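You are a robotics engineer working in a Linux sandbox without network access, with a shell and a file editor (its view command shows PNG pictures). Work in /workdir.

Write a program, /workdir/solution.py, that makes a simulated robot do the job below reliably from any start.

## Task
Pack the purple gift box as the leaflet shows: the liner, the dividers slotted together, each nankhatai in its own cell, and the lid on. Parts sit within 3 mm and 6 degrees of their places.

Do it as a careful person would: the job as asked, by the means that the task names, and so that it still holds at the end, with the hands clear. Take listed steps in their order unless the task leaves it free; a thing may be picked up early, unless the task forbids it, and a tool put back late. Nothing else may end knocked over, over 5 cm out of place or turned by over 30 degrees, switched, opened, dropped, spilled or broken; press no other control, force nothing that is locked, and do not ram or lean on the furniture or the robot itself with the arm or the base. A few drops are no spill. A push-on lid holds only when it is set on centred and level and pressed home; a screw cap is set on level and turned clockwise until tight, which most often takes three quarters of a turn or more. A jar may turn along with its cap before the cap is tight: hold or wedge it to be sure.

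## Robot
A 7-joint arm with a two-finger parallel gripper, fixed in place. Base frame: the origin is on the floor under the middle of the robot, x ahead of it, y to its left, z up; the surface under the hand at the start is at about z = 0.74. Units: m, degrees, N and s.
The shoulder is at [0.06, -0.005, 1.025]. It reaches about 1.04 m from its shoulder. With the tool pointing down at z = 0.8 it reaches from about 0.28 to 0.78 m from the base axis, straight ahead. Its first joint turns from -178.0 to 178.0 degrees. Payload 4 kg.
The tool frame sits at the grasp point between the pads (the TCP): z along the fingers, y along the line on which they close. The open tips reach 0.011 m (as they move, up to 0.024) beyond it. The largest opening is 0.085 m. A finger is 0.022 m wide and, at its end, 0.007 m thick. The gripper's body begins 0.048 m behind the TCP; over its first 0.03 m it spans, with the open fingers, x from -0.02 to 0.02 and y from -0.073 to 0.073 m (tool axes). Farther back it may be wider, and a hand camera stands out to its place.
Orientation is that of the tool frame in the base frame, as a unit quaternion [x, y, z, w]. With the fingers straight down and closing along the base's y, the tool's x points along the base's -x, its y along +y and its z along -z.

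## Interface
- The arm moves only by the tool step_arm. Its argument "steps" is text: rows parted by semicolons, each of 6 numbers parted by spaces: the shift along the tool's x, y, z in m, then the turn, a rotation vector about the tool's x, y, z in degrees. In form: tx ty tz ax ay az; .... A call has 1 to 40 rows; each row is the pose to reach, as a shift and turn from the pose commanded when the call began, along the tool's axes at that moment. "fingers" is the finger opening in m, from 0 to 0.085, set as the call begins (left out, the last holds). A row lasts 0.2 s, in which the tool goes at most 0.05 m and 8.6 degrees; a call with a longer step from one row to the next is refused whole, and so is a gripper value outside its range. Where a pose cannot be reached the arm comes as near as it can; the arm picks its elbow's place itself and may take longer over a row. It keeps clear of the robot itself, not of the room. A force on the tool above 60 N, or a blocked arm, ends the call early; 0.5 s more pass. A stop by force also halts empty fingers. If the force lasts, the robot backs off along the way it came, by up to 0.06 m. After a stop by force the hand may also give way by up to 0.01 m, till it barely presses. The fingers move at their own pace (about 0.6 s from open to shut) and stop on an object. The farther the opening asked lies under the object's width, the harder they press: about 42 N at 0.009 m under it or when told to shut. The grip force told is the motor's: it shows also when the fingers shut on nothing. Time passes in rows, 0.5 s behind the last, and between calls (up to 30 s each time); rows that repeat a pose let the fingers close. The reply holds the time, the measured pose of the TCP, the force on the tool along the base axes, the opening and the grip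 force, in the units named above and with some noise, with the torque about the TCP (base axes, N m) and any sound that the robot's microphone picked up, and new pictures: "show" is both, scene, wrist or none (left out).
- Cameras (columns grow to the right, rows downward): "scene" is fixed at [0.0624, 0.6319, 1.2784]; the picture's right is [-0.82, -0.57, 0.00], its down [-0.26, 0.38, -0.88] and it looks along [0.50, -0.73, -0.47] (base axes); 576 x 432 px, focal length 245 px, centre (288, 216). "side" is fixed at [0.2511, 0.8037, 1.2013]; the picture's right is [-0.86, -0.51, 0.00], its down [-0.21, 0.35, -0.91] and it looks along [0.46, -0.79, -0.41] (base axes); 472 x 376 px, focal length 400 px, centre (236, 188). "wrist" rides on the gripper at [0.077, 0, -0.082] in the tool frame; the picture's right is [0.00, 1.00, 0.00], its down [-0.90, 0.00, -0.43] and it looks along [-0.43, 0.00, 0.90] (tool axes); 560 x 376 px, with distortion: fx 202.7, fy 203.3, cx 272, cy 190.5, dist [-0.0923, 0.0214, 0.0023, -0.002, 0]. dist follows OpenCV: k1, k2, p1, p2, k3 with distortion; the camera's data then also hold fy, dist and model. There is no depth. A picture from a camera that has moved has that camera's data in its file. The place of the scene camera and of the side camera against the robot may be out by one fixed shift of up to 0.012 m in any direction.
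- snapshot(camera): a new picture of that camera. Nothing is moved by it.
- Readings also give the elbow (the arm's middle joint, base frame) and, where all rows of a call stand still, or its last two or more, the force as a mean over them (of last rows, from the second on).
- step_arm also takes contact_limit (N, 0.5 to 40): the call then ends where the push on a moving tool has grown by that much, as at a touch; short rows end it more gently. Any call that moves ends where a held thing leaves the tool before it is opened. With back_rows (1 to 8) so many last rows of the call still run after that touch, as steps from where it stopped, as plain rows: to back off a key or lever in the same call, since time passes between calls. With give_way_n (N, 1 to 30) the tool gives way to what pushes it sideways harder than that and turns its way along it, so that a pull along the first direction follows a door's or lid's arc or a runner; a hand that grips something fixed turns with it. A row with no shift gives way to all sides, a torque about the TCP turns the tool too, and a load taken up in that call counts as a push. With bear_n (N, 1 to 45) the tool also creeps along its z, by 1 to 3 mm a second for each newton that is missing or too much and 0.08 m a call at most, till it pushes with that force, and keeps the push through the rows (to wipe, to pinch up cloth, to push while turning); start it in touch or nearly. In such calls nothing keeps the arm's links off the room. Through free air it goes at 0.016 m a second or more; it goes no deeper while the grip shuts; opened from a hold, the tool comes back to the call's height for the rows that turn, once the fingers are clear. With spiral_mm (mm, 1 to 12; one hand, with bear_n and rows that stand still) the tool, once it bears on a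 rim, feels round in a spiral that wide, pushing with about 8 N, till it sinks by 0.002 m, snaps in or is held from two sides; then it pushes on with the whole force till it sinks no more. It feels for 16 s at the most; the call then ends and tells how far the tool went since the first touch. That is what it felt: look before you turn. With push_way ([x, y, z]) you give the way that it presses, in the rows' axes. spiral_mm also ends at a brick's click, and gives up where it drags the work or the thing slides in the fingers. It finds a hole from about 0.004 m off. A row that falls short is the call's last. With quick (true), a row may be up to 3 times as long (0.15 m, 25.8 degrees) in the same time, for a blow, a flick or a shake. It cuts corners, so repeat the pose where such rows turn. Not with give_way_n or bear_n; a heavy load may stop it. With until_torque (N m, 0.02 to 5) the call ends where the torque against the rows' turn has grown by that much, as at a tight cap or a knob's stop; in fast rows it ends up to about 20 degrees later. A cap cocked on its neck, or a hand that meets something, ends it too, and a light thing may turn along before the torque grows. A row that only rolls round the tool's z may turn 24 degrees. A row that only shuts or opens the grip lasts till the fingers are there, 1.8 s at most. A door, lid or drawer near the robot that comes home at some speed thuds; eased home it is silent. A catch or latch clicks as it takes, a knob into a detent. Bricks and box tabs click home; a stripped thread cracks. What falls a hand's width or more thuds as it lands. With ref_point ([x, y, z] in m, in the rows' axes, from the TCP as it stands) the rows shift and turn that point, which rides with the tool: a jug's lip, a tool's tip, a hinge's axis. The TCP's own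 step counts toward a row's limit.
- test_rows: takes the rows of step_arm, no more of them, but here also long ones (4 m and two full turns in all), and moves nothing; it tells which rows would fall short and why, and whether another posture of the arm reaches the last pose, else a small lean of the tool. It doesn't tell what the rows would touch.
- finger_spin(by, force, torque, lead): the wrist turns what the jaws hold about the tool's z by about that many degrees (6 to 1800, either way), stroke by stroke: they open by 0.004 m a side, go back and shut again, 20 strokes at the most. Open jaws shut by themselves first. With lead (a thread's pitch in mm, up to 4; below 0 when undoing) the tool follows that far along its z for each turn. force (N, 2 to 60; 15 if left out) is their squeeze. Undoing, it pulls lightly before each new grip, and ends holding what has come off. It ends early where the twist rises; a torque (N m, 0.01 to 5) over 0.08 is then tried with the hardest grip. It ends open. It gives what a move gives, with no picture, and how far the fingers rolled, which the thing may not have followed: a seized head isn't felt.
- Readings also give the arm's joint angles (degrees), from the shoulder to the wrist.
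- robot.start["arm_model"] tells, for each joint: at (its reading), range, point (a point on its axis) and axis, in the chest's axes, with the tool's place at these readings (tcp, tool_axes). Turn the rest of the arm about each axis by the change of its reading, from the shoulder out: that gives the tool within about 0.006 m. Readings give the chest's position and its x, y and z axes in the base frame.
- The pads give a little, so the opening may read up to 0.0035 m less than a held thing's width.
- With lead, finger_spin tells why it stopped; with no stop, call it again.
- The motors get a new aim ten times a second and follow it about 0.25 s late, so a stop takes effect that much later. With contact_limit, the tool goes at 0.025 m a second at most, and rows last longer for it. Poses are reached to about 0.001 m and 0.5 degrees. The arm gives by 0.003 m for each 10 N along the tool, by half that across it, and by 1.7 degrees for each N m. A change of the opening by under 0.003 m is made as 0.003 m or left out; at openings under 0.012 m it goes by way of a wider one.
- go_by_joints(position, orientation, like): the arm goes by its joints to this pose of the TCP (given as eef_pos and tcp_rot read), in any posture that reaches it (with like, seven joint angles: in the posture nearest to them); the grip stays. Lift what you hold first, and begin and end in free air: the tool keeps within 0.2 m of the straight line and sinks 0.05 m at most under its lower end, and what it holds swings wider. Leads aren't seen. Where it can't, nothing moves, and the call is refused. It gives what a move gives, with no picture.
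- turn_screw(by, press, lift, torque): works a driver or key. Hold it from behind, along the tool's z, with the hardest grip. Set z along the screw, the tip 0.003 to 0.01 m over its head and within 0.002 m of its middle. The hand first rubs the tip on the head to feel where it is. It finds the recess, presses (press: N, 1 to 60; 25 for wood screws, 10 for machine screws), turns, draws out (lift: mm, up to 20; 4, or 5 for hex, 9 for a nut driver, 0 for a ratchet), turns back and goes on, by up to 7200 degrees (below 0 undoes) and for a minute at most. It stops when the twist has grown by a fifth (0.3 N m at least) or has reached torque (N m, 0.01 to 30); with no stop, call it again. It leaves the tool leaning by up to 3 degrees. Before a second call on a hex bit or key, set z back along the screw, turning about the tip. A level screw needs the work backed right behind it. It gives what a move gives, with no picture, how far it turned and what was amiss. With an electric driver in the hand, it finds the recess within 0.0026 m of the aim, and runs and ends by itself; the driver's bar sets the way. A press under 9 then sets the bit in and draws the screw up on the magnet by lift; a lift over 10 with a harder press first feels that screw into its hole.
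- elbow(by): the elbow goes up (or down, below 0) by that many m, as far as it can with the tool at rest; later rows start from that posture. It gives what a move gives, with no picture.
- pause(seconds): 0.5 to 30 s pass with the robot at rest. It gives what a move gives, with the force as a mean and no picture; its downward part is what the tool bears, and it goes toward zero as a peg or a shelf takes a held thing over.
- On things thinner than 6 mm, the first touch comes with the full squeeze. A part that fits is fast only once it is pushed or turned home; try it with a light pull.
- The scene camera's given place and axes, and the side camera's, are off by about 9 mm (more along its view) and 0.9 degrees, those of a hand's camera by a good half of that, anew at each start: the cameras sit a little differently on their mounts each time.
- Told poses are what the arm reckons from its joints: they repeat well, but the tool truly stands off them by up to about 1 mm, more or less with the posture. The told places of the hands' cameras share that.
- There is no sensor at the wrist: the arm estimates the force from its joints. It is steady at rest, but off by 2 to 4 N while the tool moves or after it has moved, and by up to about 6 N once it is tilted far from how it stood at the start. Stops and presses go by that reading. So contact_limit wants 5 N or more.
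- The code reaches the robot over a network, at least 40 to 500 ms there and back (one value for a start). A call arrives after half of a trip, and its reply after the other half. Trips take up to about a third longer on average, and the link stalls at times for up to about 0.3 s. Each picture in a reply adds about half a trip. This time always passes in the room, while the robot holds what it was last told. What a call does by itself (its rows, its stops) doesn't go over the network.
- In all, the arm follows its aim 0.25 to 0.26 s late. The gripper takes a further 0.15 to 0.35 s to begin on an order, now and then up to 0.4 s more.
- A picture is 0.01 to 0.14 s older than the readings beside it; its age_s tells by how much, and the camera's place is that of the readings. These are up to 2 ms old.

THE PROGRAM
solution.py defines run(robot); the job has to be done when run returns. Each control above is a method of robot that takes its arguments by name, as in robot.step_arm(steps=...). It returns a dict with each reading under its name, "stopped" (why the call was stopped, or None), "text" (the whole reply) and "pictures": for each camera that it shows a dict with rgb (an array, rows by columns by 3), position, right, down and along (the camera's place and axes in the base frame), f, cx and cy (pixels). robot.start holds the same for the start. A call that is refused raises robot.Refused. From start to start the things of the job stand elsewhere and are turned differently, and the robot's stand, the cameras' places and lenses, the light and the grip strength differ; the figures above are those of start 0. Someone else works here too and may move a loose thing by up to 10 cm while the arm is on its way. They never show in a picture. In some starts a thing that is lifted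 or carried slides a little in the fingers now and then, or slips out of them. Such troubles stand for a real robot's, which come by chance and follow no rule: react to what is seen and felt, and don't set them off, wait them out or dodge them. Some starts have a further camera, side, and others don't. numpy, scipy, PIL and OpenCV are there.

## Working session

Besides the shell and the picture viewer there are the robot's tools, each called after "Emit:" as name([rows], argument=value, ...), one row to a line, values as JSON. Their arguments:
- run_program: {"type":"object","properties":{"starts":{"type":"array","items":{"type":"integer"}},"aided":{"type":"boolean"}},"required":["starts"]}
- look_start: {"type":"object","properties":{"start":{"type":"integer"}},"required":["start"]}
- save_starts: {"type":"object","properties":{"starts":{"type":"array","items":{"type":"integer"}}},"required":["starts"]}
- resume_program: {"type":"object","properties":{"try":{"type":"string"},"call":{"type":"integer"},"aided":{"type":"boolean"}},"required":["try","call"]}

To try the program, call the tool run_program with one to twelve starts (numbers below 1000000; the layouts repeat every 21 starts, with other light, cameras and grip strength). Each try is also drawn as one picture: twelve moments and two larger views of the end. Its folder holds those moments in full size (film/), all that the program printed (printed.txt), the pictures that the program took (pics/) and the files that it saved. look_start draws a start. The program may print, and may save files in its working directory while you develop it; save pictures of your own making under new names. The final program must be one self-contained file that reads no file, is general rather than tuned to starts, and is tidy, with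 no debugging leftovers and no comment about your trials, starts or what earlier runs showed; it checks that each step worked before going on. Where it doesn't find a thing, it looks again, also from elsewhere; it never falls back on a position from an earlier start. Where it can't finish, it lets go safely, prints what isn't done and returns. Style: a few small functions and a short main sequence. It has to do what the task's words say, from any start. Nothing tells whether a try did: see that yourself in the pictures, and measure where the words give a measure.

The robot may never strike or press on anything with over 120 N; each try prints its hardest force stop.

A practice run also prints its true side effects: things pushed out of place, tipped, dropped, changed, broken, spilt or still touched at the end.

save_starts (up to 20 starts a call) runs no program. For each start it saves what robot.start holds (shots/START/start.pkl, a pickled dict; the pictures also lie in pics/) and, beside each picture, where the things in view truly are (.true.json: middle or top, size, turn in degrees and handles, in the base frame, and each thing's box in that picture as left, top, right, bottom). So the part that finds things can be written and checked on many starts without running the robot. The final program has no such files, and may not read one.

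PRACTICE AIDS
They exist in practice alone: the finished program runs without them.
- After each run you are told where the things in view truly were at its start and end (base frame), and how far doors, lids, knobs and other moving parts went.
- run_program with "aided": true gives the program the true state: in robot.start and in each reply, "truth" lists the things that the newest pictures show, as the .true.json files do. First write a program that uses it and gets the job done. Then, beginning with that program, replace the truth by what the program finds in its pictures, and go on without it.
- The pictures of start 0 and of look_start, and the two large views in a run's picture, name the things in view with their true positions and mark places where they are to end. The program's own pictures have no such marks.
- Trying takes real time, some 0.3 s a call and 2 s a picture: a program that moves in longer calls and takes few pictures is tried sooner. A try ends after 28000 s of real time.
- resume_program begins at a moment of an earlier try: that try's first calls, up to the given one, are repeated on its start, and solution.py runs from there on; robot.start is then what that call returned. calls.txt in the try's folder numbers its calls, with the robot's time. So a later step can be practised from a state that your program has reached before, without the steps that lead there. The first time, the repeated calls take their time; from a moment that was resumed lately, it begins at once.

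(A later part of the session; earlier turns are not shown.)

```bash
cd /workdir && cat src/g_cakes.py src/h_main.py
```

```text
# ---------------------------------------------------------------- finding the nankhatai
FLAVOURS = ('pistachio', 'rose', 'cocoa')
FLOWER = dict(pistachio=(-1, 0, 0), rose=(0, -1, 0), cocoa=(0, 0, 1))  # how the flower on top stands out
GRAIN = 0.00025  # the pixel size of a straightened picture of it


class Cake:
    def __init__(self, flavour, p):
        self.flavour, self.p = flavour, p


def ring(step, inner, outer):
    """An averaging kernel."""
    ticks = np.arange(-round(outer / step), round(outer / step) + 1) * step
    r = np.hypot(*np.meshgrid(ticks, ticks))
    kernel = ((r >= inner) & (r < outer)).astype(np.float32)
    return kernel / kernel.sum()


def spot_cakes(plan):
    """Round patches of the three colours, as cakes on the table or on the tray."""
    def mean(mask, inner, outer):
        return cv2.filter2D(plan.masks[mask], -1, ring(plan.step, inner, outer))

    scores = np.array([mean(f, 0, 0.018) - mean(f, 0.025, 0.031) for f in FLAVOURS])
    best, table, cakes = scores.max(0), mean('table', 0.03, 0.042), []
    while best.max() > 0.45:
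        i = np.unravel_index(best.argmax(), best.shape)
        cakes.append(Cake(FLAVOURS[scores[:, i[0], i[1]].argmax()], np.r_[plan.points[i][:2], TABLE + FLOOR * (table[i] < 0.35)]))
        cakes[-1].score = best[i], table[i]  #D
        best[norm(plan.points - plan.points[i]) < 0.035] = 0
    return cakes


def fine_detail(image):
    return cv2.GaussianBlur(image, (0, 0), 2) - cv2.GaussianBlur(image, (0, 0), 10)


@cache
def flower_models():
    """A dot with five round it, at all its turns."""
    grid = np.dstack(np.meshgrid(*[np.arange(-60, 61) * GRAIN] * 2))
    models = []
    for turn in range(0, 72, 9):
        dots = [(0, 0)] + [at(level((0, 0, 0), turn + 72 * i), (0.0042, 0, 0))[:2] for i in range(5)]
        model = np.min([norm(grid - dot) for dot in dots], 0) < 0.00145
        models.append(fine_detail(cv2.GaussianBlur(model.astype(np.float32), (0, 0), 1.2))[30:-30, 30:-30])
    return models


def flower(view, flavour, top, reach=0.008):
    """Where the flower on a cake shows, level with top and within reach of it; None if it does not."""
    ticks = np.arange(-round(reach / GRAIN) - 30, round(reach / GRAIN) + 31) * GRAIN
    points = top + np.dstack([*np.meshgrid(ticks, ticks), np.zeros((len(ticks),) * 2)])
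    image = fine_detail(view.sample(np.log(np.maximum(view.rgb, 0) + 6) @ np.float32(FLOWER[flavour]), points))
    score = np.max([cv2.matchTemplate(image, model, cv2.TM_CCOEFF_NORMED) for model in flower_models()], 0)
    i = np.unravel_index(score.argmax(), score.shape)
    found = points[i[0] + 30, i[1] + 30]
    flower.score = score[i]  #D
    return found if score[i] > 0.6 and view.framed(found[None])[0] else None


def list_cakes(bench, views, centre, half):
    """Brings the list of loose cakes up to date with what these views show."""
    plan = bench.plan(views, centre, half, TABLE + 0.022, 0.003)
    seen = cv2.erode(plan.seen, np.ones((17, 17)), borderValue=0)

    def in_sight(cake):
        j, i = np.round((cake.p[:2] - plan.points[0, 0, :2]) / plan.step).astype(int)
        return 0 <= min(i, j) and max(i, j) < len(seen) and seen[i, j]

    def loose(cake):
        return np.any(abs(at(inv(bench.where['rim']), cake.p))[:2] > np.array(BOX[:2]) / 2)

    bench.cakes = [c for c in bench.cakes if not in_sight(c)] + [c for c in spot_cakes(plan) if in_sight(c) and loose(c)]


def triangulate(sightings, guess):
    """The point nearest to the rays (view, point), held loosely to the guessed height."""
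    A, b = [0.1 * UP[None]], [0.1 * guess[2:]]
    for view, point in sightings:
        way = point - view.camera[:3, 3]
        across = np.eye(3) - np.outer(way, way) / (way @ way)
        A, b = A + [across], b + [across @ point]
    return np.linalg.lstsq(np.concatenate(A), np.concatenate(b), rcond=None)[0]


# ---------------------------------------------------------------- packing the nankhatai
CAKE_OPEN, CAKE_HOLD, CAKE_LOOSE = 0.056, 0.0402, 0.047
CAKE_HOVER = 0.036


class Relief:
    """How high things stand round a spot, on a millimetre grid."""

    def __init__(self, bench, centre, but=None):
        self.corner, self.maps = centre[:2] - 0.35, {}
        shapes = [(T, block) for T, blocks in bench.solids() for block in blocks]
        tops = [(T[2, 3] + high[2], at(T, corners(np.subtract(high, low))[[0, 1, 3, 2]] + np.add(low, high) / 2))
                for T, (low, high) in shapes]
        cakes = bench.cakes + [Cake(f.flavour, f.place(bench)) for f in bench.packed]
        circle = np.array([at(level((0, 0, 0), a), (1, 0, 0)) for a in range(0, 360, 15)])
        tops += [(cake.p[2] + z, cake.p + r * circle) for cake in cakes if cake is not but
                 for r, z in ((0.021, 0.019), (0.0195, 0.022), (0.017, 0.025), (0.013, 0.028))]
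        self.heights = np.full((700, 700), TABLE, np.float32)
        for z, polygon in sorted(tops, key=lambda top: top[0]):
            cv2.fillConvexPoly(self.heights, self.cells(polygon), float(z))

    def cells(self, points):
        return np.round((points[:, :2] - self.corner) * 1000).astype(np.int32)

    def rise(self, points, margin):
        """How far these points have to rise to be clear of all that stands within margin (mm) of them."""
        if margin not in self.maps:
            disc = cv2.getStructuringElement(cv2.MORPH_ELLIPSE, (2 * margin + 1,) * 2)
            self.maps[margin] = cv2.dilate(self.heights, disc)
        j, i = np.clip(self.cells(points), 0, 699).T
        return np.max(self.maps[margin][i, j] - points[:, 2])


def cake_grip(p, heading, lean):
    return hand(p + 0.016 * UP, heading, lean) @ pose((0.0057 * np.sin(np.radians(lean)), 0, 0.004 - tip_of(CAKE[0])))


def clutter(view, cake):
    """A function that tells how high the cloth or the tray's rim may stand under given points."""
    a, b, _ = chroma(cv2.GaussianBlur(view.rgb, (0, 0), 1))
    colours = view.colours()
    other = ~(colours['table'] | colours['pistachio'] | colours['rose'] | colours['purple'])
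    heights = (other * np.where(b - a < -0.15, 0.05, 0.017)).astype(np.float32)

    def under(points):
        low = points * (1, 1, 0) + (TABLE + 0.015) * UP
        known = view.sees(low) & (norm(low[:, :2] - cake.p[:2]) > 0.027)
        return TABLE + view.sample(heights, low[None])[0] * known
    return under


def set_downs(bench, relief, p, lean):
    """Tool poses that let a cake go over p, as low as the fingers allow, with their costs."""
    arm, points = bench.arm, hand_points(CAKE_LOOSE)
    for heading in yaw_of(bench.where['rim']) + np.arange(0, 360, 15):
        T = cake_grip(p, heading, lean)
        if arm.reaches(T, raised(T, CAKE_HOVER)) and bench.off_leaflet(at(T, points)).min() > 0.012:
            drop = max(0.0, relief.rise(at(T, points), 2) + 0.001)
            yield 1000 * drop + 0.03 * abs(arm.split(T)[3]), heading, drop


def pick_ups(bench, relief, cake, lean, under):
    """Headings for taking a cake, with costs that grow as the room round the hand shrinks."""
    arm, points = bench.arm, hand_points(CAKE_OPEN)
    for turn in range(-120, 121, 8):
        T = cake_grip(cake.p, arm.bearing(cake.p) + turn, lean)
        if arm.reaches(T, raised(T, 0.04)):
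            world = at(T, points)
            low, room = world[world[:, 2] < TABLE + 0.055], bench.off_leaflet(world).min()
            tight = [relief.rise(low, margin) > -0.002 for margin in (2, 5, 9)]
            if room > 0.004 and not tight[0]:
                near = np.concatenate([low, cake.p + (low - cake.p) * (1.2, 1.2, 1)])
                soft = np.mean(np.maximum(under(near) - near[:, 2], 0))
                yield 10 * sum(tight) + 1500 * max(0.0, 0.02 - room) + 3000 * soft + 0.03 * abs(turn), arm.bearing(cake.p) + turn


def plan_cake(bench, cake, place, view):
    """The lean, and the headings for taking the cake and for setting it down; None if there is no way."""
    here, there, under = Relief(bench, cake.p, cake), Relief(bench, place, cake), clutter(view, cake)
    best = (np.inf,)
    for lean in range(0, 73, 4):
        if 0.4 * lean < best[0]:
            up = min(pick_ups(bench, here, cake, lean, under), default=None)
            down = up and min(set_downs(bench, there, place, lean), default=None)
            if down:
                best = min(best, (0.4 * lean + up[0] + down[0], lean, up[1], down[1]))
    print('   plan', np.array(best))  #D
    return best[1:] or None


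def find_cake(bench, flavour, near):
    """Looks closely at the loose cake of this flavour that is nearest to a point. Gives it with the view."""
    overviews, view, looked_at = bench.overviews(), None, np.full(3, np.inf)
    for _ in range(10):
        cake = min((c for c in bench.cakes if c.flavour == flavour), key=lambda c: norm(c.p - near), default=None)
        if cake is None:
            if not (views := next(overviews, None)):
                break
            list_cakes(bench, views, (0.6, 0.15), 0.7)
        elif norm(cake.p - looked_at) > 0.04:
            looked_at, view = cake.p, bench.look(bench.above(cake.p, 0.11), fingers=0.085)
            list_cakes(bench, [view], cake.p, 0.2)
            if not any(c.flavour == flavour and norm(c.p - cake.p) < 0.015 for c in bench.cakes): print('   NOTE gone from', cake.p)  #D
        elif (top := flower(view, flavour, cake.p + CAKE[2] * UP)) is not None:
            print('   cake', looked_at, cake.p, getattr(cake, 'score', 0), flower.score, top)  #D
            cake.p = top - CAKE[2] * UP
            return cake, view
        else:
            print('   NOTE no flower', cake.p, flower.score)  #D
            bench.cakes.remove(cake)
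    raise Trouble(f'no {flavour} nankhatai is to be seen')


def take_cake(bench, cake, first, heading, lean):
    """Picks a cake up. Gives where its top is in the tool frame."""
    arm, top = bench.arm, cake.p + CAKE[2] * UP
    second = bench.look(raised(cake_grip(cake.p, heading, lean), 0.04), fingers=CAKE_OPEN)
    again = flower(second, cake.flavour, top)
    print('   again', flower.score, again is not None and (again - top) * 1e3)  #D
    if again is None:
        raise Trouble('it is no longer where it was')
    top = triangulate([(first, top), (second, again)], top) if norm(again - top) < 0.003 else again
    grasp = cake_grip(top - CAKE[2] * UP, heading, lean)
    arm.move(raised(grasp, 0.02))
    if not arm.lower(grasp, 6):
        raise Trouble('the fingers met something')
    arm.grip(CAKE_HOLD)
    print('   gap', arm.gap, arm.reply['finger_force'], top * 1e3)  #D
    held = at(inv(arm.tool), top) * (1, 0, 1)
    arm.load, bench.refuge = at(inv(arm.tool), top + corners(CAKE) - CAKE[2] * UP), arm.aim
    arm.rise(0.03, pace=0.015)
    return held


def set_cake(bench, cake, place, held, lean):
    """Lets the cake in the hand go over a place."""
    arm = bench.arm
    options = [(cost + 0.1 * abs(wrap(heading - yaw_of(arm.aim))), heading, drop)
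               for cost, heading, drop in set_downs(bench, Relief(bench, place, cake), place, lean)]
    if not options:
        raise Trouble('its place is out of reach')
    _, heading, drop = min(options)
    T = cake_grip(place, heading, lean)
    T[:2, 3] += (place - at(T, held))[:2]
    bench.go(raised(T, drop + 0.016))
    arm.settle(raised(T, drop + 0.012), held[None], 0.0006)
    down = raised(arm.aim, -0.012)
    arm.lower(down, 6)
    print('   set', (at(arm.tool, held) - place) * 1e3, drop * 1e3)  #D
    if arm.tool[2, 3] > down[2, 3] + 0.003:
        raise Trouble('it met something on the way down')
    arm.release(CAKE_LOOSE)
    bench.cakes.remove(cake)
    arm.rise(0.03, pace=0.02)


def make_room(bench, cake):
    """Moves the loose cake nearest to this one out of the way."""
    other = min((c for c in bench.cakes if c is not cake), key=lambda c: norm(c.p - cake.p), default=None)
    if other is None or norm(other.p - cake.p) > 0.2:
        raise Trouble('the hand cannot get at it')
    place = bench.bare_spot(0.06)
    other, view = find_cake(bench, other.flavour, other.p)
    if not (plan := plan_cake(bench, other, place, view)):
        raise Trouble('the hand cannot get at it')
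    lean, heading, _ = plan
    set_cake(bench, other, place, take_cake(bench, other, view, heading, lean), lean)
    bench.cakes.append(Cake(other.flavour, place))


class Filling:
    """A cell and the flavour that belongs in it."""

    def __init__(self, flavour, row, column):
        self.name = f'{flavour} nankhatai in row {row + 1}, column {column + 1}'
        self.flavour, self.cell = flavour, np.array(((column - 1.5) * PITCH, (1 - row) * PITCH, 0))

    def place(self, bench):
        return at(bench.where['rim'], self.cell)

    def do(self, bench):
        cake, view = find_cake(bench, self.flavour, bench.arm.shoulder)
        while not (plan := plan_cake(bench, cake, self.place(bench), view)):
            make_room(bench, cake)
            cake, view = find_cake(bench, cake.flavour, cake.p)
        lean, heading, final = plan
        held = take_cake(bench, cake, view, heading, lean)
        for back in (0, 0.13):
            hover = raised(cake_grip(self.place(bench), final, lean), CAKE_HOVER) @ pose((0, 0, -back))
            view = bench.look(bench.arm.in_reach(hover))
            top = flower(view, self.flavour, at(view.tool, held))
            print('   in hand', flower.score, top is not None and (at(inv(view.tool), top) - held) * 1e3, bench.arm.gap, bench.arm.reply['finger_force'])  #D
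            if top is None:
                raise Trouble('it does not sit in the fingers as it should')
            if bench.track('rim', view, [(level(top - CAKE[2] * UP, 0), solid_blocks(CAKE), 0.002)]):
                return set_cake(bench, cake, self.place(bench), held, lean)
        raise Trouble('the box is not to be seen')

    def done(self, bench):
        view = bench.locate('rim')
        top = flower(view, self.flavour, self.place(bench) + CAKE[2] * UP)
        print('   landed', flower.score, top is not None and (at(inv(bench.where['rim']), top) - self.cell) * 1e3)  #D
        if top is not None:
            bench.packed.append(self)
        return top is not None


LEAFLET_PATTERN = ('pcrp', 'rccr', 'prcp')  # the rows of cells from far to near, each from left to right


# ---------------------------------------------------------------- the job
TRIES = 5


def leaflet_steps():
    dividers = [Divider(LONG, y * PITCH) for y in (-0.5, 0.5)] + [Divider(SHORT, x * PITCH) for x in (0, -1, 1)]
    fillings = [Filling(flavour, row, column) for flavour in FLAVOURS for row, letters in enumerate(LEAFLET_PATTERN)
                for column, letter in enumerate(letters) if letter == flavour[0]]
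    return [Liner(), *dividers, *fillings, Lid()]


def persist(bench, step):
    """Does a step, and does it again until it is seen to be done."""
    print('==', step.name)  #D
    for _ in range(TRIES):
        try:
            step.do(bench)
        except Trouble as trouble:
            print(f'TROUBLE {step.name}: {trouble}')
            bench.arm.look()  #D
            bench.let_go()
        if step.done(bench):
            return
        print('NOT DONE')  #D
    raise Trouble(f'the {step.name} did not work')


def run(robot):
    bench, steps = Bench(Arm(robot)), leaflet_steps()
    try:
        bench.survey()
        while steps:
            persist(bench, steps[0])
            steps.pop(0)
    except (Trouble, robot.Refused) as trouble:
        print(f'Stopped, as {trouble}. Not done:', '; '.join(step.name for step in steps))
    bench.let_go()
    print('END')  #D
```

```bash
cd /workdir && ls dev && cat dev/build.sh dev/tail.py dev/mk.py dev/ed.py dev/rl.py dev/an.py
```

```text
an.py
ba0.py
build.sh
cal.pkl
col.py
e1.py
e2.py
e3.py
e4.py
ed.py
inhand.py
land.py
lay.py
lib0.py
load.py
mk.py
mont.py
moves.py
ov.py
rl.py
showlog.py
slides.py
t1.py
t10.py
t11.py
t12.py
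t13.py
t14.py
t15.py
t16.py
t17.py
t2.py
t3.py
t4.py
t5.py
t6.py
t7.py
t8.py
t9.py
tail.py
tr.py
zoom.py
#!/bin/bash
# build.sh [experiment file]: development build of solution.py
cd /workdir; cat src/*.py $1 dev/tail.py > solution.py; python3 -m py_compile solution.py


# ---- development only
import pickle as _pickle, os as _os, time as _time
_FITS = []
class _Rec:
    def __init__(s, robot): s._r = robot; s.start = robot.start; s.Refused = robot.Refused; s.log = [('start', {}, s._slim(robot.start))]
    def _slim(s, o):
        d = {k: v for k, v in o.items() if k not in ('pictures',)}
        d['pictures'] = {c: {k: v for k, v in p.items() if k != 'rgb'} for c, p in o.get('pictures', {}).items()}
        if _B: d['state'] = dict(eye=dict(vars(_B[0].arm.eye)), where=dict(_B[0].where), leaflet=getattr(_B[0], 'leaflet', None), cakes=[(c.flavour, c.p.copy()) for c in _B[0].cakes], packed=[f.name for f in _B[0].packed], clearing=getattr(_B[0], 'clearing', None), load=_B[0].arm.load, refuge=_B[0].refuge)
        return d
    def __getattr__(s, name):
        f = getattr(s._r, name)
        def g(**k):
            o = f(**k); s.log.append((name, k, s._slim(o)))
            for p in o.get('pictures', {}).values(): p['call'] = len(s.log) - 1
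            return o
        return g
_B = []
_init = Bench.__init__
def _new(self, *a): _init(self, *a); _B.append(self)
Bench.__init__ = _new
_fit = fit
def fit(view, T, edges, slack=FLAT, screens=(), *a, **k):
    out = _fit(view, T, edges, slack, screens, *a, **k)
    _FITS.append((view.picture.get('call'), T, out[0], out[1], [vars(e) for e in edges], slack, screens)); return out
_run = run
_LINES = []
def print(*a):
    _LINES.append('[%d] ' % (len(_R.log) - 1) + ' '.join(str(x) for x in a).replace('np.float64', '').replace('np.float32', '').replace('array', ''))
def run(robot):
    global _R
    np.set_printoptions(precision=3, suppress=True, linewidth=200)
    _R = _Rec(robot)
    try: _run(_R)
    except Exception:
        import traceback; _LINES.append('CRASH ' + ' | '.join(l.strip() for l in traceback.format_exc().splitlines()[-9:] if '^' not in l and '~' not in l))
    finally:
        _pickle.dump(_R.log, open('log.pkl', 'wb')); _pickle.dump(_FITS, open('fits.pkl', 'wb')); open('notes.txt', 'w').write('\n'.join(_LINES) + '\n')
# mk.py RUN CALL experiment.py : builds solution.py with the state of that moment inlined (development only)
import sys,pickle,glob,base64,subprocess
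d=glob.glob(f'/workdir/runs/{sys.argv[1]}')[0]; log=pickle.load(open(d+'/log.pkl','rb')); i=int(sys.argv[2])
st=dict(log[min(i+1,len(log)-1)][2]['state']); st['arm_model']=log[0][2].get('arm_model') or log[0][2]['state']['arm_model']
blob=base64.b64encode(pickle.dumps(st)).decode()
open('/tmp/exp.py','w').write(f'''
def restore(robot):
    import pickle,base64
    st=pickle.loads(base64.b64decode("{blob}"))
    robot.start['arm_model']=st['arm_model']; robot.log[0][2]['arm_model']=st['arm_model']
    arm=Arm(robot); bench=Bench(arm); arm.eye.__dict__.update(st['eye']); bench.where.update(st['where']); bench.leaflet=st['leaflet']
    bench.cakes=[Cake(*c) for c in st['cakes']]; bench.packed=[f for f in leaflet_steps() if f.name in st['packed']]; bench.clearing=st['clearing']; arm.load=st['load']; bench.refuge=st['refuge']
    return arm,bench
'''+open(sys.argv[3]).read())
subprocess.run(['/workdir/dev/build.sh','/tmp/exp.py'])
def sub(f, a, b, n=1):
    f='/workdir/src/'+f
    s=open(f).read(); assert s.count(a)>=1,(f,a); open(f,'w').write(s.replace(a,b) if n==0 else s.replace(a,b,n))
def cut(f, a, b, new):
    """replaces from marker a up to (not including) marker b"""
    f='/workdir/src/'+f
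    s=open(f).read(); i=s.index(a); j=s.index(b,i+1) if b else len(s); open(f,'w').write(s[:i]+new+s[j:])
import sys,glob,pickle,json,numpy as np,cv2
np.set_printoptions(precision=3,suppress=True,linewidth=200)
for f in sorted(glob.glob('/workdir/src/*.py')): exec(compile(open(f).read(),f,'exec'))
class Run:
    def __init__(s,name):
        s.d=sorted(glob.glob(f'/workdir/runs/{name}'))[-1]; s.log=pickle.load(open(s.d+'/log.pkl','rb'))
        calls=[i for i,l in enumerate(s.log) if 'wrist' in l[2]['pictures']]; s.files=dict(zip(calls,sorted(glob.glob(s.d+'/pics/*_wrist.png'))))
        try: s.fits=pickle.load(open(s.d+'/fits.pkl','rb'))
        except Exception: s.fits=[]
        s.eye=Eye(); st=s.log[-1][2].get('state')
        if st: s.eye.__dict__.update(st['eye'])
    def view(s,i):
        o=dict(s.log[i][2]); p=dict(o['pictures']['wrist']); p['rgb']=cv2.imread(s.files[i])[...,::-1]; o['pictures']=dict(wrist=p); return View(o,s.eye)
    def where(s,i): return s.log[min(i+1,len(s.log)-1)][2]['state']['where']
    def edges(s,es):
        out=[]
        for e in es: x=Edge.__new__(Edge); x.__dict__.update(e); out.append(x if 'slant' in e else Edge(x.points,x.along[0],x.across[0],x.channel,x.width,x.side[0]))
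        return out
def canvas(v,k=2,gain=1.0): return cv2.resize(np.clip(v.raw[...,::-1]*gain,0,255).astype('u1'),None,fx=k,fy=k,interpolation=cv2.INTER_CUBIC)
def dots(im,uv,col,k=2,r=1):
    for p in np.reshape(uv,(-1,2)): cv2.circle(im,(int(round((p[0]+.5)*k-.5)),int(round((p[1]+.5)*k-.5))),r,col,-1)
def overlay(im,v,T,edges,screens=(),k=2):
    for e in edges:
        h=find_edge(v,T,e,1.5,screens)
        if h:
            p,uv,n,ok,_=h; pr=v.project(at(T,p)); good=ok&(abs(np.sum((pr-uv)*n,1))<0.8)
            dots(im,pr[good],(0,255,0),k); dots(im,pr[~good],(0,0,255),k)
def sheet(ims,cols,out='/workdir/v/a.png'):
    ims=list(ims)
    while len(ims)%cols: ims.append(np.zeros_like(ims[0]))
    cv2.imwrite(out,np.vstack([np.hstack(ims[i:i+cols]) for i in range(0,len(ims),cols)]))
import sys,glob,re
for d in sorted(glob.glob(f'/workdir/runs/{sys.argv[1]}*')):
    print('#####',d[14:]); cur=''
    for l in open(d+'/notes.txt'):
        l=l.rstrip(); nums=[float(x) for x in re.findall(r'-?\d+\.\d*(?:e-?\d+)?',l)]; show=False
        if '==' in l: cur=l; continue
        if any(k in l for k in('STOP','TROUBLE','CRASH','False','None','NOT DONE','Stopped','inf','NOTE')): show=True
        elif ' held ' in l: show=nums[0]<0.6 or max(map(abs,nums[1:]))>1.3
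        elif ' true? ' in l: show=nums[0]<0.7 or max(map(abs,nums[1:]))>1.0
        elif ' track ' in l: show=nums[0]<0.62 or max(map(abs,nums[1:]))>(7 if 'lid' in l else 2.0)
        elif ' take ' in l: show=nums[0]<0.7 or max(map(abs,nums[1:4]))>3.5
        elif 'in hand' in l: show=max(map(abs,nums[1:4]))>1.5 or nums[0]<0.68
        elif 'landed' in l: show=max(map(abs,nums[1:3]))>1.6 or nums[0]<0.68
        elif ' cake [' in l: show=((nums[0]-nums[3])**2+(nums[1]-nums[4])**2)**.5>0.012
        elif 'placed ' in l: show=nums[0]<0.7 or max(map(abs,nums[1:4]))>1.5
        if show:
            if cur: print(cur); cur=''
            print(re.sub(r' +',' ',re.sub(r'; the commanded pose[^|]*\|','',l))[:190])
```

```bash
cd /workdir && cat dev/ov.py dev/zoom.py dev/tr.py dev/e4.py dev/t12.py dev/showlog.py; ls runs | tail -30; df -h . | tail -1
```

```text
exec(open('/workdir/dev/rl.py').read())
# ov.py cols scale run:call[:n] ...
cols,k=int(sys.argv[1]),float(sys.argv[2]); ims=[]
for a in sys.argv[3:]:
    name,calls=a.split(':'); r=Run(name.replace('/','_start'))
    for c in map(int,calls.split(',')):
        v=r.view(c); im=canvas(v,k)
        for call,T0,T,sh,es,slack,screens in r.fits:
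            if call==c: overlay(im,v,T,r.edges(es),screens,k)
        cv2.putText(im,f'{name}:{c}',(4,14),0,0.5,(0,0,255),1); ims.append(im)
sheet(ims,cols)
exec(open('/workdir/dev/rl.py').read())
# zoom.py scale x0 x1 y0 y1 cols run/start:calls ...
k=float(sys.argv[1]); x0,x1,y0,y1,cols=map(int,sys.argv[2:7]); ims=[]
for a in sys.argv[7:]:
    name,calls=a.split(':'); r=Run(name.replace('/','_start'))
    for c in map(int,calls.split(',')):
        im=cv2.resize(r.view(c).raw[y0:y1,x0:x1,::-1].astype('u1'),None,fx=k,fy=k,interpolation=cv2.INTER_CUBIC); cv2.putText(im,f'{name}:{c}',(4,14),0,0.45,(0,0,255),1); ims.append(im)
sheet(ims,cols)
# tr.py RUN name a b : true poses of things with that name, per picture
import pickle,sys,glob,numpy as np
np.set_printoptions(precision=1,suppress=True)
from scipy.spatial.transform import Rotation as R
d=glob.glob(f'/workdir/runs/{sys.argv[1].replace("/","_start")}*')[0]; l=pickle.load(open(d+'/log.pkl','rb'))
for i in range(int(sys.argv[3]),min(int(sys.argv[4])+1,len(l))):
    n,k,o=l[i]
    if not o['pictures'] or 'truth' not in o: continue
    ts=[t for t in o['truth'] if sys.argv[2] in t['name']]; p=np.array(o['eef_pos']); Q=R.from_quat(o['tcp_rot'])
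    if 'all' not in sys.argv: ts=sorted(ts,key=lambda t:np.linalg.norm(t['centre']-p))[:1]
    for t in ts: print(i,t['name'],t['centre'],t['yaw'],'tilt',t.get('tilt'),t.get('foot_top_z'),'in tool',Q.inv().apply(t['centre']-p)*1e3,'tz',Q.apply((0,0,1))*57.3,'gap',o['finger_gap'],o['finger_force'])
def tr(arm,name,p):
    ts=[t for t in arm.reply.get('truth',[]) if name in t['name']]
    return min(ts,key=lambda t:norm(np.array(t['centre'])-p)) if ts else None
def run(robot):
    arm,bench=restore(robot)
    spot=np.array((0.55,-0.29,TABLE)); b=arm.bearing(spot)
    c=np.array((0.5405,-0.2845)); h=60; lean=40
    def show(s):
        t=tr(arm,'short',arm.tool[:3,3]); print(s,'gap',arm.gap,arm.reply['finger_force'],arm.reply['wrist_force'],t and (at(inv(arm.tool),t['centre'])*1e3,t['tilt'],t['yaw'],t['foot_top_z']),arm.reply['joint angles'])
    G=pinch((*c[:2],TABLE),h,lean,0.018)@pose((0.011,0,0))
    card=level((*c,TABLE),h); held=inv(G)@card
    R=pose(turn=(-115,0,0))@inv(held)
    F=level(arm.polar(0.72,b,0.95),b-np.degrees(np.arctan2(R[1,2],R[0,2])))@R; print(arm.split(F),arm.split(arm.aim),arm.stretch(F),F[:3,2])
    arm.move(F,show='both',rest=3); show('rolled')
    arm.step([arm.aim]*6,fingers=0.024,show='both'); show('open')
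    arm.step([arm.aim]*5,fingers=0.0,show='both'); show('shut')
    arm.look(raised(G,0.12)); show('back')
exec(open('/workdir/dev/rl.py').read())
class R: pass
def mkbench(r,i):
    st=r.log[i+1][2]['state']; rob=R(); rob.start=dict(r.log[0][2]); arm=Arm(rob); arm.eye=r.eye; b=Bench(arm); b.where=dict(st['where']); b.leaflet=st['leaflet']
    for k,v in st.get('more',{}).items(): setattr(b,k,[Cake(*c) for c in v])
    return b
r=Run('011_start42'); b=mkbench(r,128); arm=b.arm
print([(c.flavour,c.p) for c in b.cakes]); print(b.leaflet[:3,3],yaw_of(b.leaflet))
v=r.view(128)
if not b.cakes:
    list_cakes(b,[v],(0.9,0.35),0.2); print([(c.flavour,c.p) for c in b.cakes])
cake=max((c for c in b.cakes if c.flavour=='pistachio'),key=lambda c:c.p[0])
print(cake.p, at(inv(b.leaflet),cake.p))
here=Relief(b,cake.p,cake)
for lean in range(40,85,4):
    row=[]
    for turn in range(-48,49,8):
        T=cake_grip(cake.p,arm.bearing(cake.p)+turn,lean); w=at(T,hand_points(CAKE_OPEN)); low=w[w[:,2]<TABLE+0.055]
        row.append('%3d/%3d/%3d'%(max(arm.stretch(T),arm.stretch(raised(T,0.04)))*1000,b.off_leaflet(w).min()*1000,here.rise(low,2)*1000))
    print(lean,*row)
cv2.imwrite('v/a.png',canvas(v,1.5))
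print()
b.cakes=[cake,Cake('rose',np.array((0.889,0.313,0.74)))]
cake.p=np.array((0.98,0.367,0.74))
here=Relief(b,cake.p,cake); under=clutter(v,cake)
for lean in range(52,73,2):
    row=[]
    for turn in range(-24,25,4):
        T=cake_grip(cake.p,arm.bearing(cake.p)+turn,lean); w=at(T,hand_points(CAKE_OPEN)); low=w[w[:,2]<TABLE+0.055]
        row.append('%3d/%3d'%(max(arm.stretch(T),arm.stretch(raised(T,0.04)))*1000,here.rise(low,2)*1000))
    print(lean,*row)
for cell in cells_of('pistachio'):
    place=at(b.where['rim'],cell); there=Relief(b,place,cake)
    print([np.round(min(set_downs(b,there,place,lean),default=(0,0,0)),3)[1:].tolist() for lean in (56,60,64,68)])
import pickle,sys,glob,numpy as np
from scipy.spatial.transform import Rotation as R
d=glob.glob(f'/workdir/runs/{sys.argv[1]}*')[0]; log=pickle.load(open(d+'/log.pkl','rb'))
a,b=int(sys.argv[2]),int(sys.argv[3])
for i in range(a,min(b+1,len(log))):
    n,k,o=log[i]; rows=k.get('steps','').split(';')
    print(i,n[:4],len(rows),' '.join('%.1f'%(float(v)*(1000 if j<3 else 1)) for j,v in enumerate(rows[-1].split())),{x:(round(v,4) if isinstance(v,float) else v) for x,v in k.items() if x not in('steps','show')},'t',o.get('time'),o.get('eef_pos'),'F',o.get('wrist_force'),'gap',o.get('finger_gap'),o.get('finger_force'),o['stopped'] or '', o.get('joint angles') if 'j' in sys.argv[4:] else '')
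    if 't' in sys.argv[4:]: print('   ',o['text'].split('\ntime')[0][:400])
007_start0
008_start0
009_start0
009_start22
010_start0
010_start23
010_start30
011_start42
011_start45
011_start51
011_start56
012_start42
013_start42
014_start42
015_start42
016_start42
017_start42
018_start42
019_start63
019_start77
020_start84
020_start85
020_start86
020_start87
020_start88
020_start89
020_start90
020_start91
020_start92
020_start93
/dev/vda        252G  2.3G   79G   3% /
```

```bash
cd /workdir && cp -r src /tmp/src_020 && grep -h "divider 0\|divider 1" runs/020*/notes.txt | awk '{print substr($3,1,4)}' | sort | uniq -c | tr '\n' ' '; echo; grep -h " find " runs/020*/notes.txt | awk '{print $3,$4}' | sort | awk '{a[$1]=a[$1]" "$2} END{for(k in a)print k,a[k]}' | cut -c1-400; sed -n 1,50p runs/020_start90/notes.txt | cut -c1-170; tail -12 runs/020_start90/notes.txt | cut -c1-170
```

```text
      1 0.82       1 0.89       1 0.91       1 0.92       1 0.93       1 0.94       2 0.95       1 0.96       5 0.97      10 0.98       9 long      15 shor 
liner  0.00 0.10 0.10 0.10 0.11 0.11 0.11 0.11 0.12 0.12 0.12 0.12 0.13 0.13 0.13 0.14 0.18 0.18 0.18 0.19 0.19 0.19 0.19 0.20 0.20 0.20 0.20 0.20 0.20 0.20 0.20 0.20 0.20 0.20 0.20 0.27 0.31 0.31 0.44 0.44 0.46 0.46 0.48 0.53 0.55 0.55 0.68 0.73 0.83 0.83
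lid  1.15 1.17 1.17 1.17 1.18 1.18 1.18 1.19 1.20
box  0.91 0.93 0.95 0.96 0.96 0.96 0.97 0.98 0.98
rack  0.76 0.79 0.79 0.79 0.80 0.80 0.82 0.82 0.85 0.85 0.85 0.86 0.87 0.88 0.90 0.90 0.90 0.91 0.94 0.95 0.95 0.95 0.95 0.95 0.95 0.97 0.97 0.99 0.99 1.00 1.01 1.02 1.03
[4]    find box 0.95
[4]    find liner 0.53
[4]    find lid 1.15
[4]    find rack 0.80
[10] cal 0.9425837320574163 [-1.867  6.108  0.566] [ 0.689 -0.063  0.739] 80.22965776522796
[10] leaflet 1.0 [ 0.828 -0.024  0.739] -87.03506518654008 143.6377
[10] == liner
[11]    track liner 0.98 [0.161 0.537 0.   ] 0.10
[11]    grip 21.6 [((0.513), ([-41.,   0.,  -0.,   0.])), ((0.559), ([-95.,   0.,   0.,   0.]))]
[12]    take liner 0.96 [0.174 0.007 0.   ] [ 0.521 -0.326  0.739] 98.58650361512947
[15]    gap 0.0028 27.2
[17]    held 0.93 [-0.574  0.437 -1.339] [-1.133 -0.232  0.319]
[17]    track box 0.99 [-0.4    0.101  0.   ] -0.00
[20]    settle 1 [[0.1, 0.14], [0.05, -0.13], [-0.27, 0.21], [-0.31, -0.07]]
[21]    held 0.91 [ 0.353 -0.074  0.857] [ 0.799  0.279 -0.28 ]
[22]    held 0.92 [-0.374  0.051 -0.903] [-0.836 -0.266  0.282]
[22]    track box 1.00 [-0.105  0.191  0.   ] -0.01
[32]    settle 8 [[-0.48, -0.49], [-0.37, 0.1], [0.3, -0.63], [0.4, -0.04]]
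[33]    held 0.92 [ 0.374 -0.04   0.865] [ 0.749  0.252 -0.237]
[34]    held 0.93 [-0.354 -0.001 -0.813] [-0.696 -0.217  0.195]
[34]    track box 0.98 [ 0.026 -0.12   0.   ] -0.00
[42]    settle 6 [[-0.43, -0.49], [-0.34, 0.01], [0.24, -0.6], [0.32, -0.1]]
[43]    held 0.91 [ 0.276 -0.013  0.666] [ 0.603  0.126 -0.178]
[44]   down [0.6, 0.3, -0.4] [[-0.37, -0.14, 4.57], [0.14, -0.81, 4.49]]
[47]    track rim 1.00 [ 0.653  0.173 -0.   ] -0.43
[47]    true? 1.00 [ 0.022 -0.016 -0.116] [-0.018  0.023 -0.01 ]
[47] == long divider
[48]    find rack 0.85
[48]    divider 0.9462929 (([ 0.528, -0.03 ,  0.745]), (90.99999999999999))
[48]    grip 33.4 [((0.474), ([-92.,  -0.,  -9.,   0.])), ((0.66), ([90., -0., -9.,  0.]))]
[49]    take long divider 1.00 [-1.887  0.123  0.   ] [ 0.528 -0.031  0.745] 91.03937965056852
[52]    gap 0.0021 26.8
[54]    held 1.00 [ 0.458  0.074 -0.   ] [-0.    -0.    -0.011]
[54]    track rim 1.00 [ 0.199 -0.446  0.   ] -0.06
[57]    settle 1 [[0.24, 0.07], [0.24, 0.07], [0.19, 0.08], [0.19, 0.08]]
[58]    held 1.00 [-0.004 -0.011  0.   ] [ 0.     0.    -0.001]
[59]   down [0.0, -0.3, 0.0] [[0.72, 0.07, 0.34], [0.72, 0.02, 0.45]]
[62]    track rim 1.00 [-0.097  0.494  0.   ] 0.11
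[62]    placed 0.93 [-0.041 -0.41 ] -0.02 [  0.694  37.493 230.23 ]
[62] == long divider
[63]    find rack 0.90
[63]    divider 0.9124534 (([ 0.554, -0.029,  0.745]), (90.99999999999999))
[63]    grip 33.0 [((0.499), ([-92.,  -0.,  -9.,   0.])), ((0.608), ([90., -0., -9.,  0.]))]
[64]    take long divider 1.00 [-1.732  0.14   0.   ] [ 0.554 -0.031  0.745] 91.09934861721406
[67]    gap 0.0021 27.2
[69]    held 1.00 [ 0.323  0.165 -0.   ] [-0.    -0.     0.269]
[69]    track rim 1.00 [ 0.159 -0.818  0.   ] -0.05
[73]    settle 2 [[-0.44, -0.13], [-0.44, -0.13], [-0.3, -0.15], [-0.3, -0.15]]
[74]    held 1.00 [-0.025  0.002  0.   ] [-0.     0.     0.011]
[75]   down [0.3, -0.8, -0.3] [[-0.39, -0.41, 0.21], [-0.39, -0.27, 0.19]]
[287] == lid
[288]    track lid 0.66 [-3.85  -1.201 -0.   ] 0.10
[288]    grip 34.8 [((0.662), ([ 19.,  -0., -15.,   0.])), ((0.558), ([-17.,  -0., -15.,   0.]))]
[289]    take lid 0.57 [-0.307  0.095 -0.   ] [ 0.72  -0.334  0.739] 90.1077233106344
[292]    gap 0.0315 32.4
[294]    held 1.00 [-0.     2.058  0.479] [0.083 0.02  0.064]
[294]    track rim 1.00 [ 0.192 -0.142 -0.   ] 0.00
[303]    settle 7 [[0.07, -0.12], [0.09, -0.02], [0.21, -0.15], [0.22, -0.05]]
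[304]    held 1.00 [-0.018  0.009 -0.007] [ 0.015 -0.005  0.112]
[305]   down [0.1, 0.4, 2.8] [[-0.49, 0.24, 0.24], [-0.01, -0.39, 0.13]]
[308]    true? 1.00 [-0.268 -0.638  0.044] [ 0.045  0.043 -0.004]
[310] END
```

```bash
cd /workdir && ls runs/016_start42/pics runs/018_start42/pics runs/015_start42/pics | head -50; OMP_NUM_THREADS=1 python3 dev/ov.py 3 1 020/90:2,3,4,15,22,24
```

```text
runs/015_start42/pics:
051_wrist.json
051_wrist.png
055_wrist.json
055_wrist.png
056_wrist.json
056_wrist.png
061_wrist.json
061_wrist.png
062_wrist.json
062_wrist.png
067_wrist.json
067_wrist.png
069_wrist.json
069_wrist.png
074_wrist.json
074_wrist.png
075_wrist.json
075_wrist.png

runs/016_start42/pics:
051_wrist.json
051_wrist.png
056_wrist.json
056_wrist.png
058_wrist.json
058_wrist.png
066_wrist.json
066_wrist.png
068_wrist.json
068_wrist.png
077_wrist.json
077_wrist.png
078_wrist.json
078_wrist.png

runs/018_start42/pics:
061_scene.json
061_scene.png
061_wrist.json
061_wrist.png
062_scene.json
062_scene.png
062_wrist.json
062_wrist.png
063_scene.json
063_scene.png
063_wrist.json
063_wrist.png
064_wrist.jsonTraceback (most recent call last):
  File "/workdir/dev/ov.py", line 7, in <module>
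    v=r.view(c); im=canvas(v,k)
  File "<string>", line 13, in view
KeyError: 'wrist'
```

```bash
cd /workdir && OMP_NUM_THREADS=1 python3 dev/ov.py 3 1 020/90:2,3,4,48,49,62
```

```text
(no output)
```

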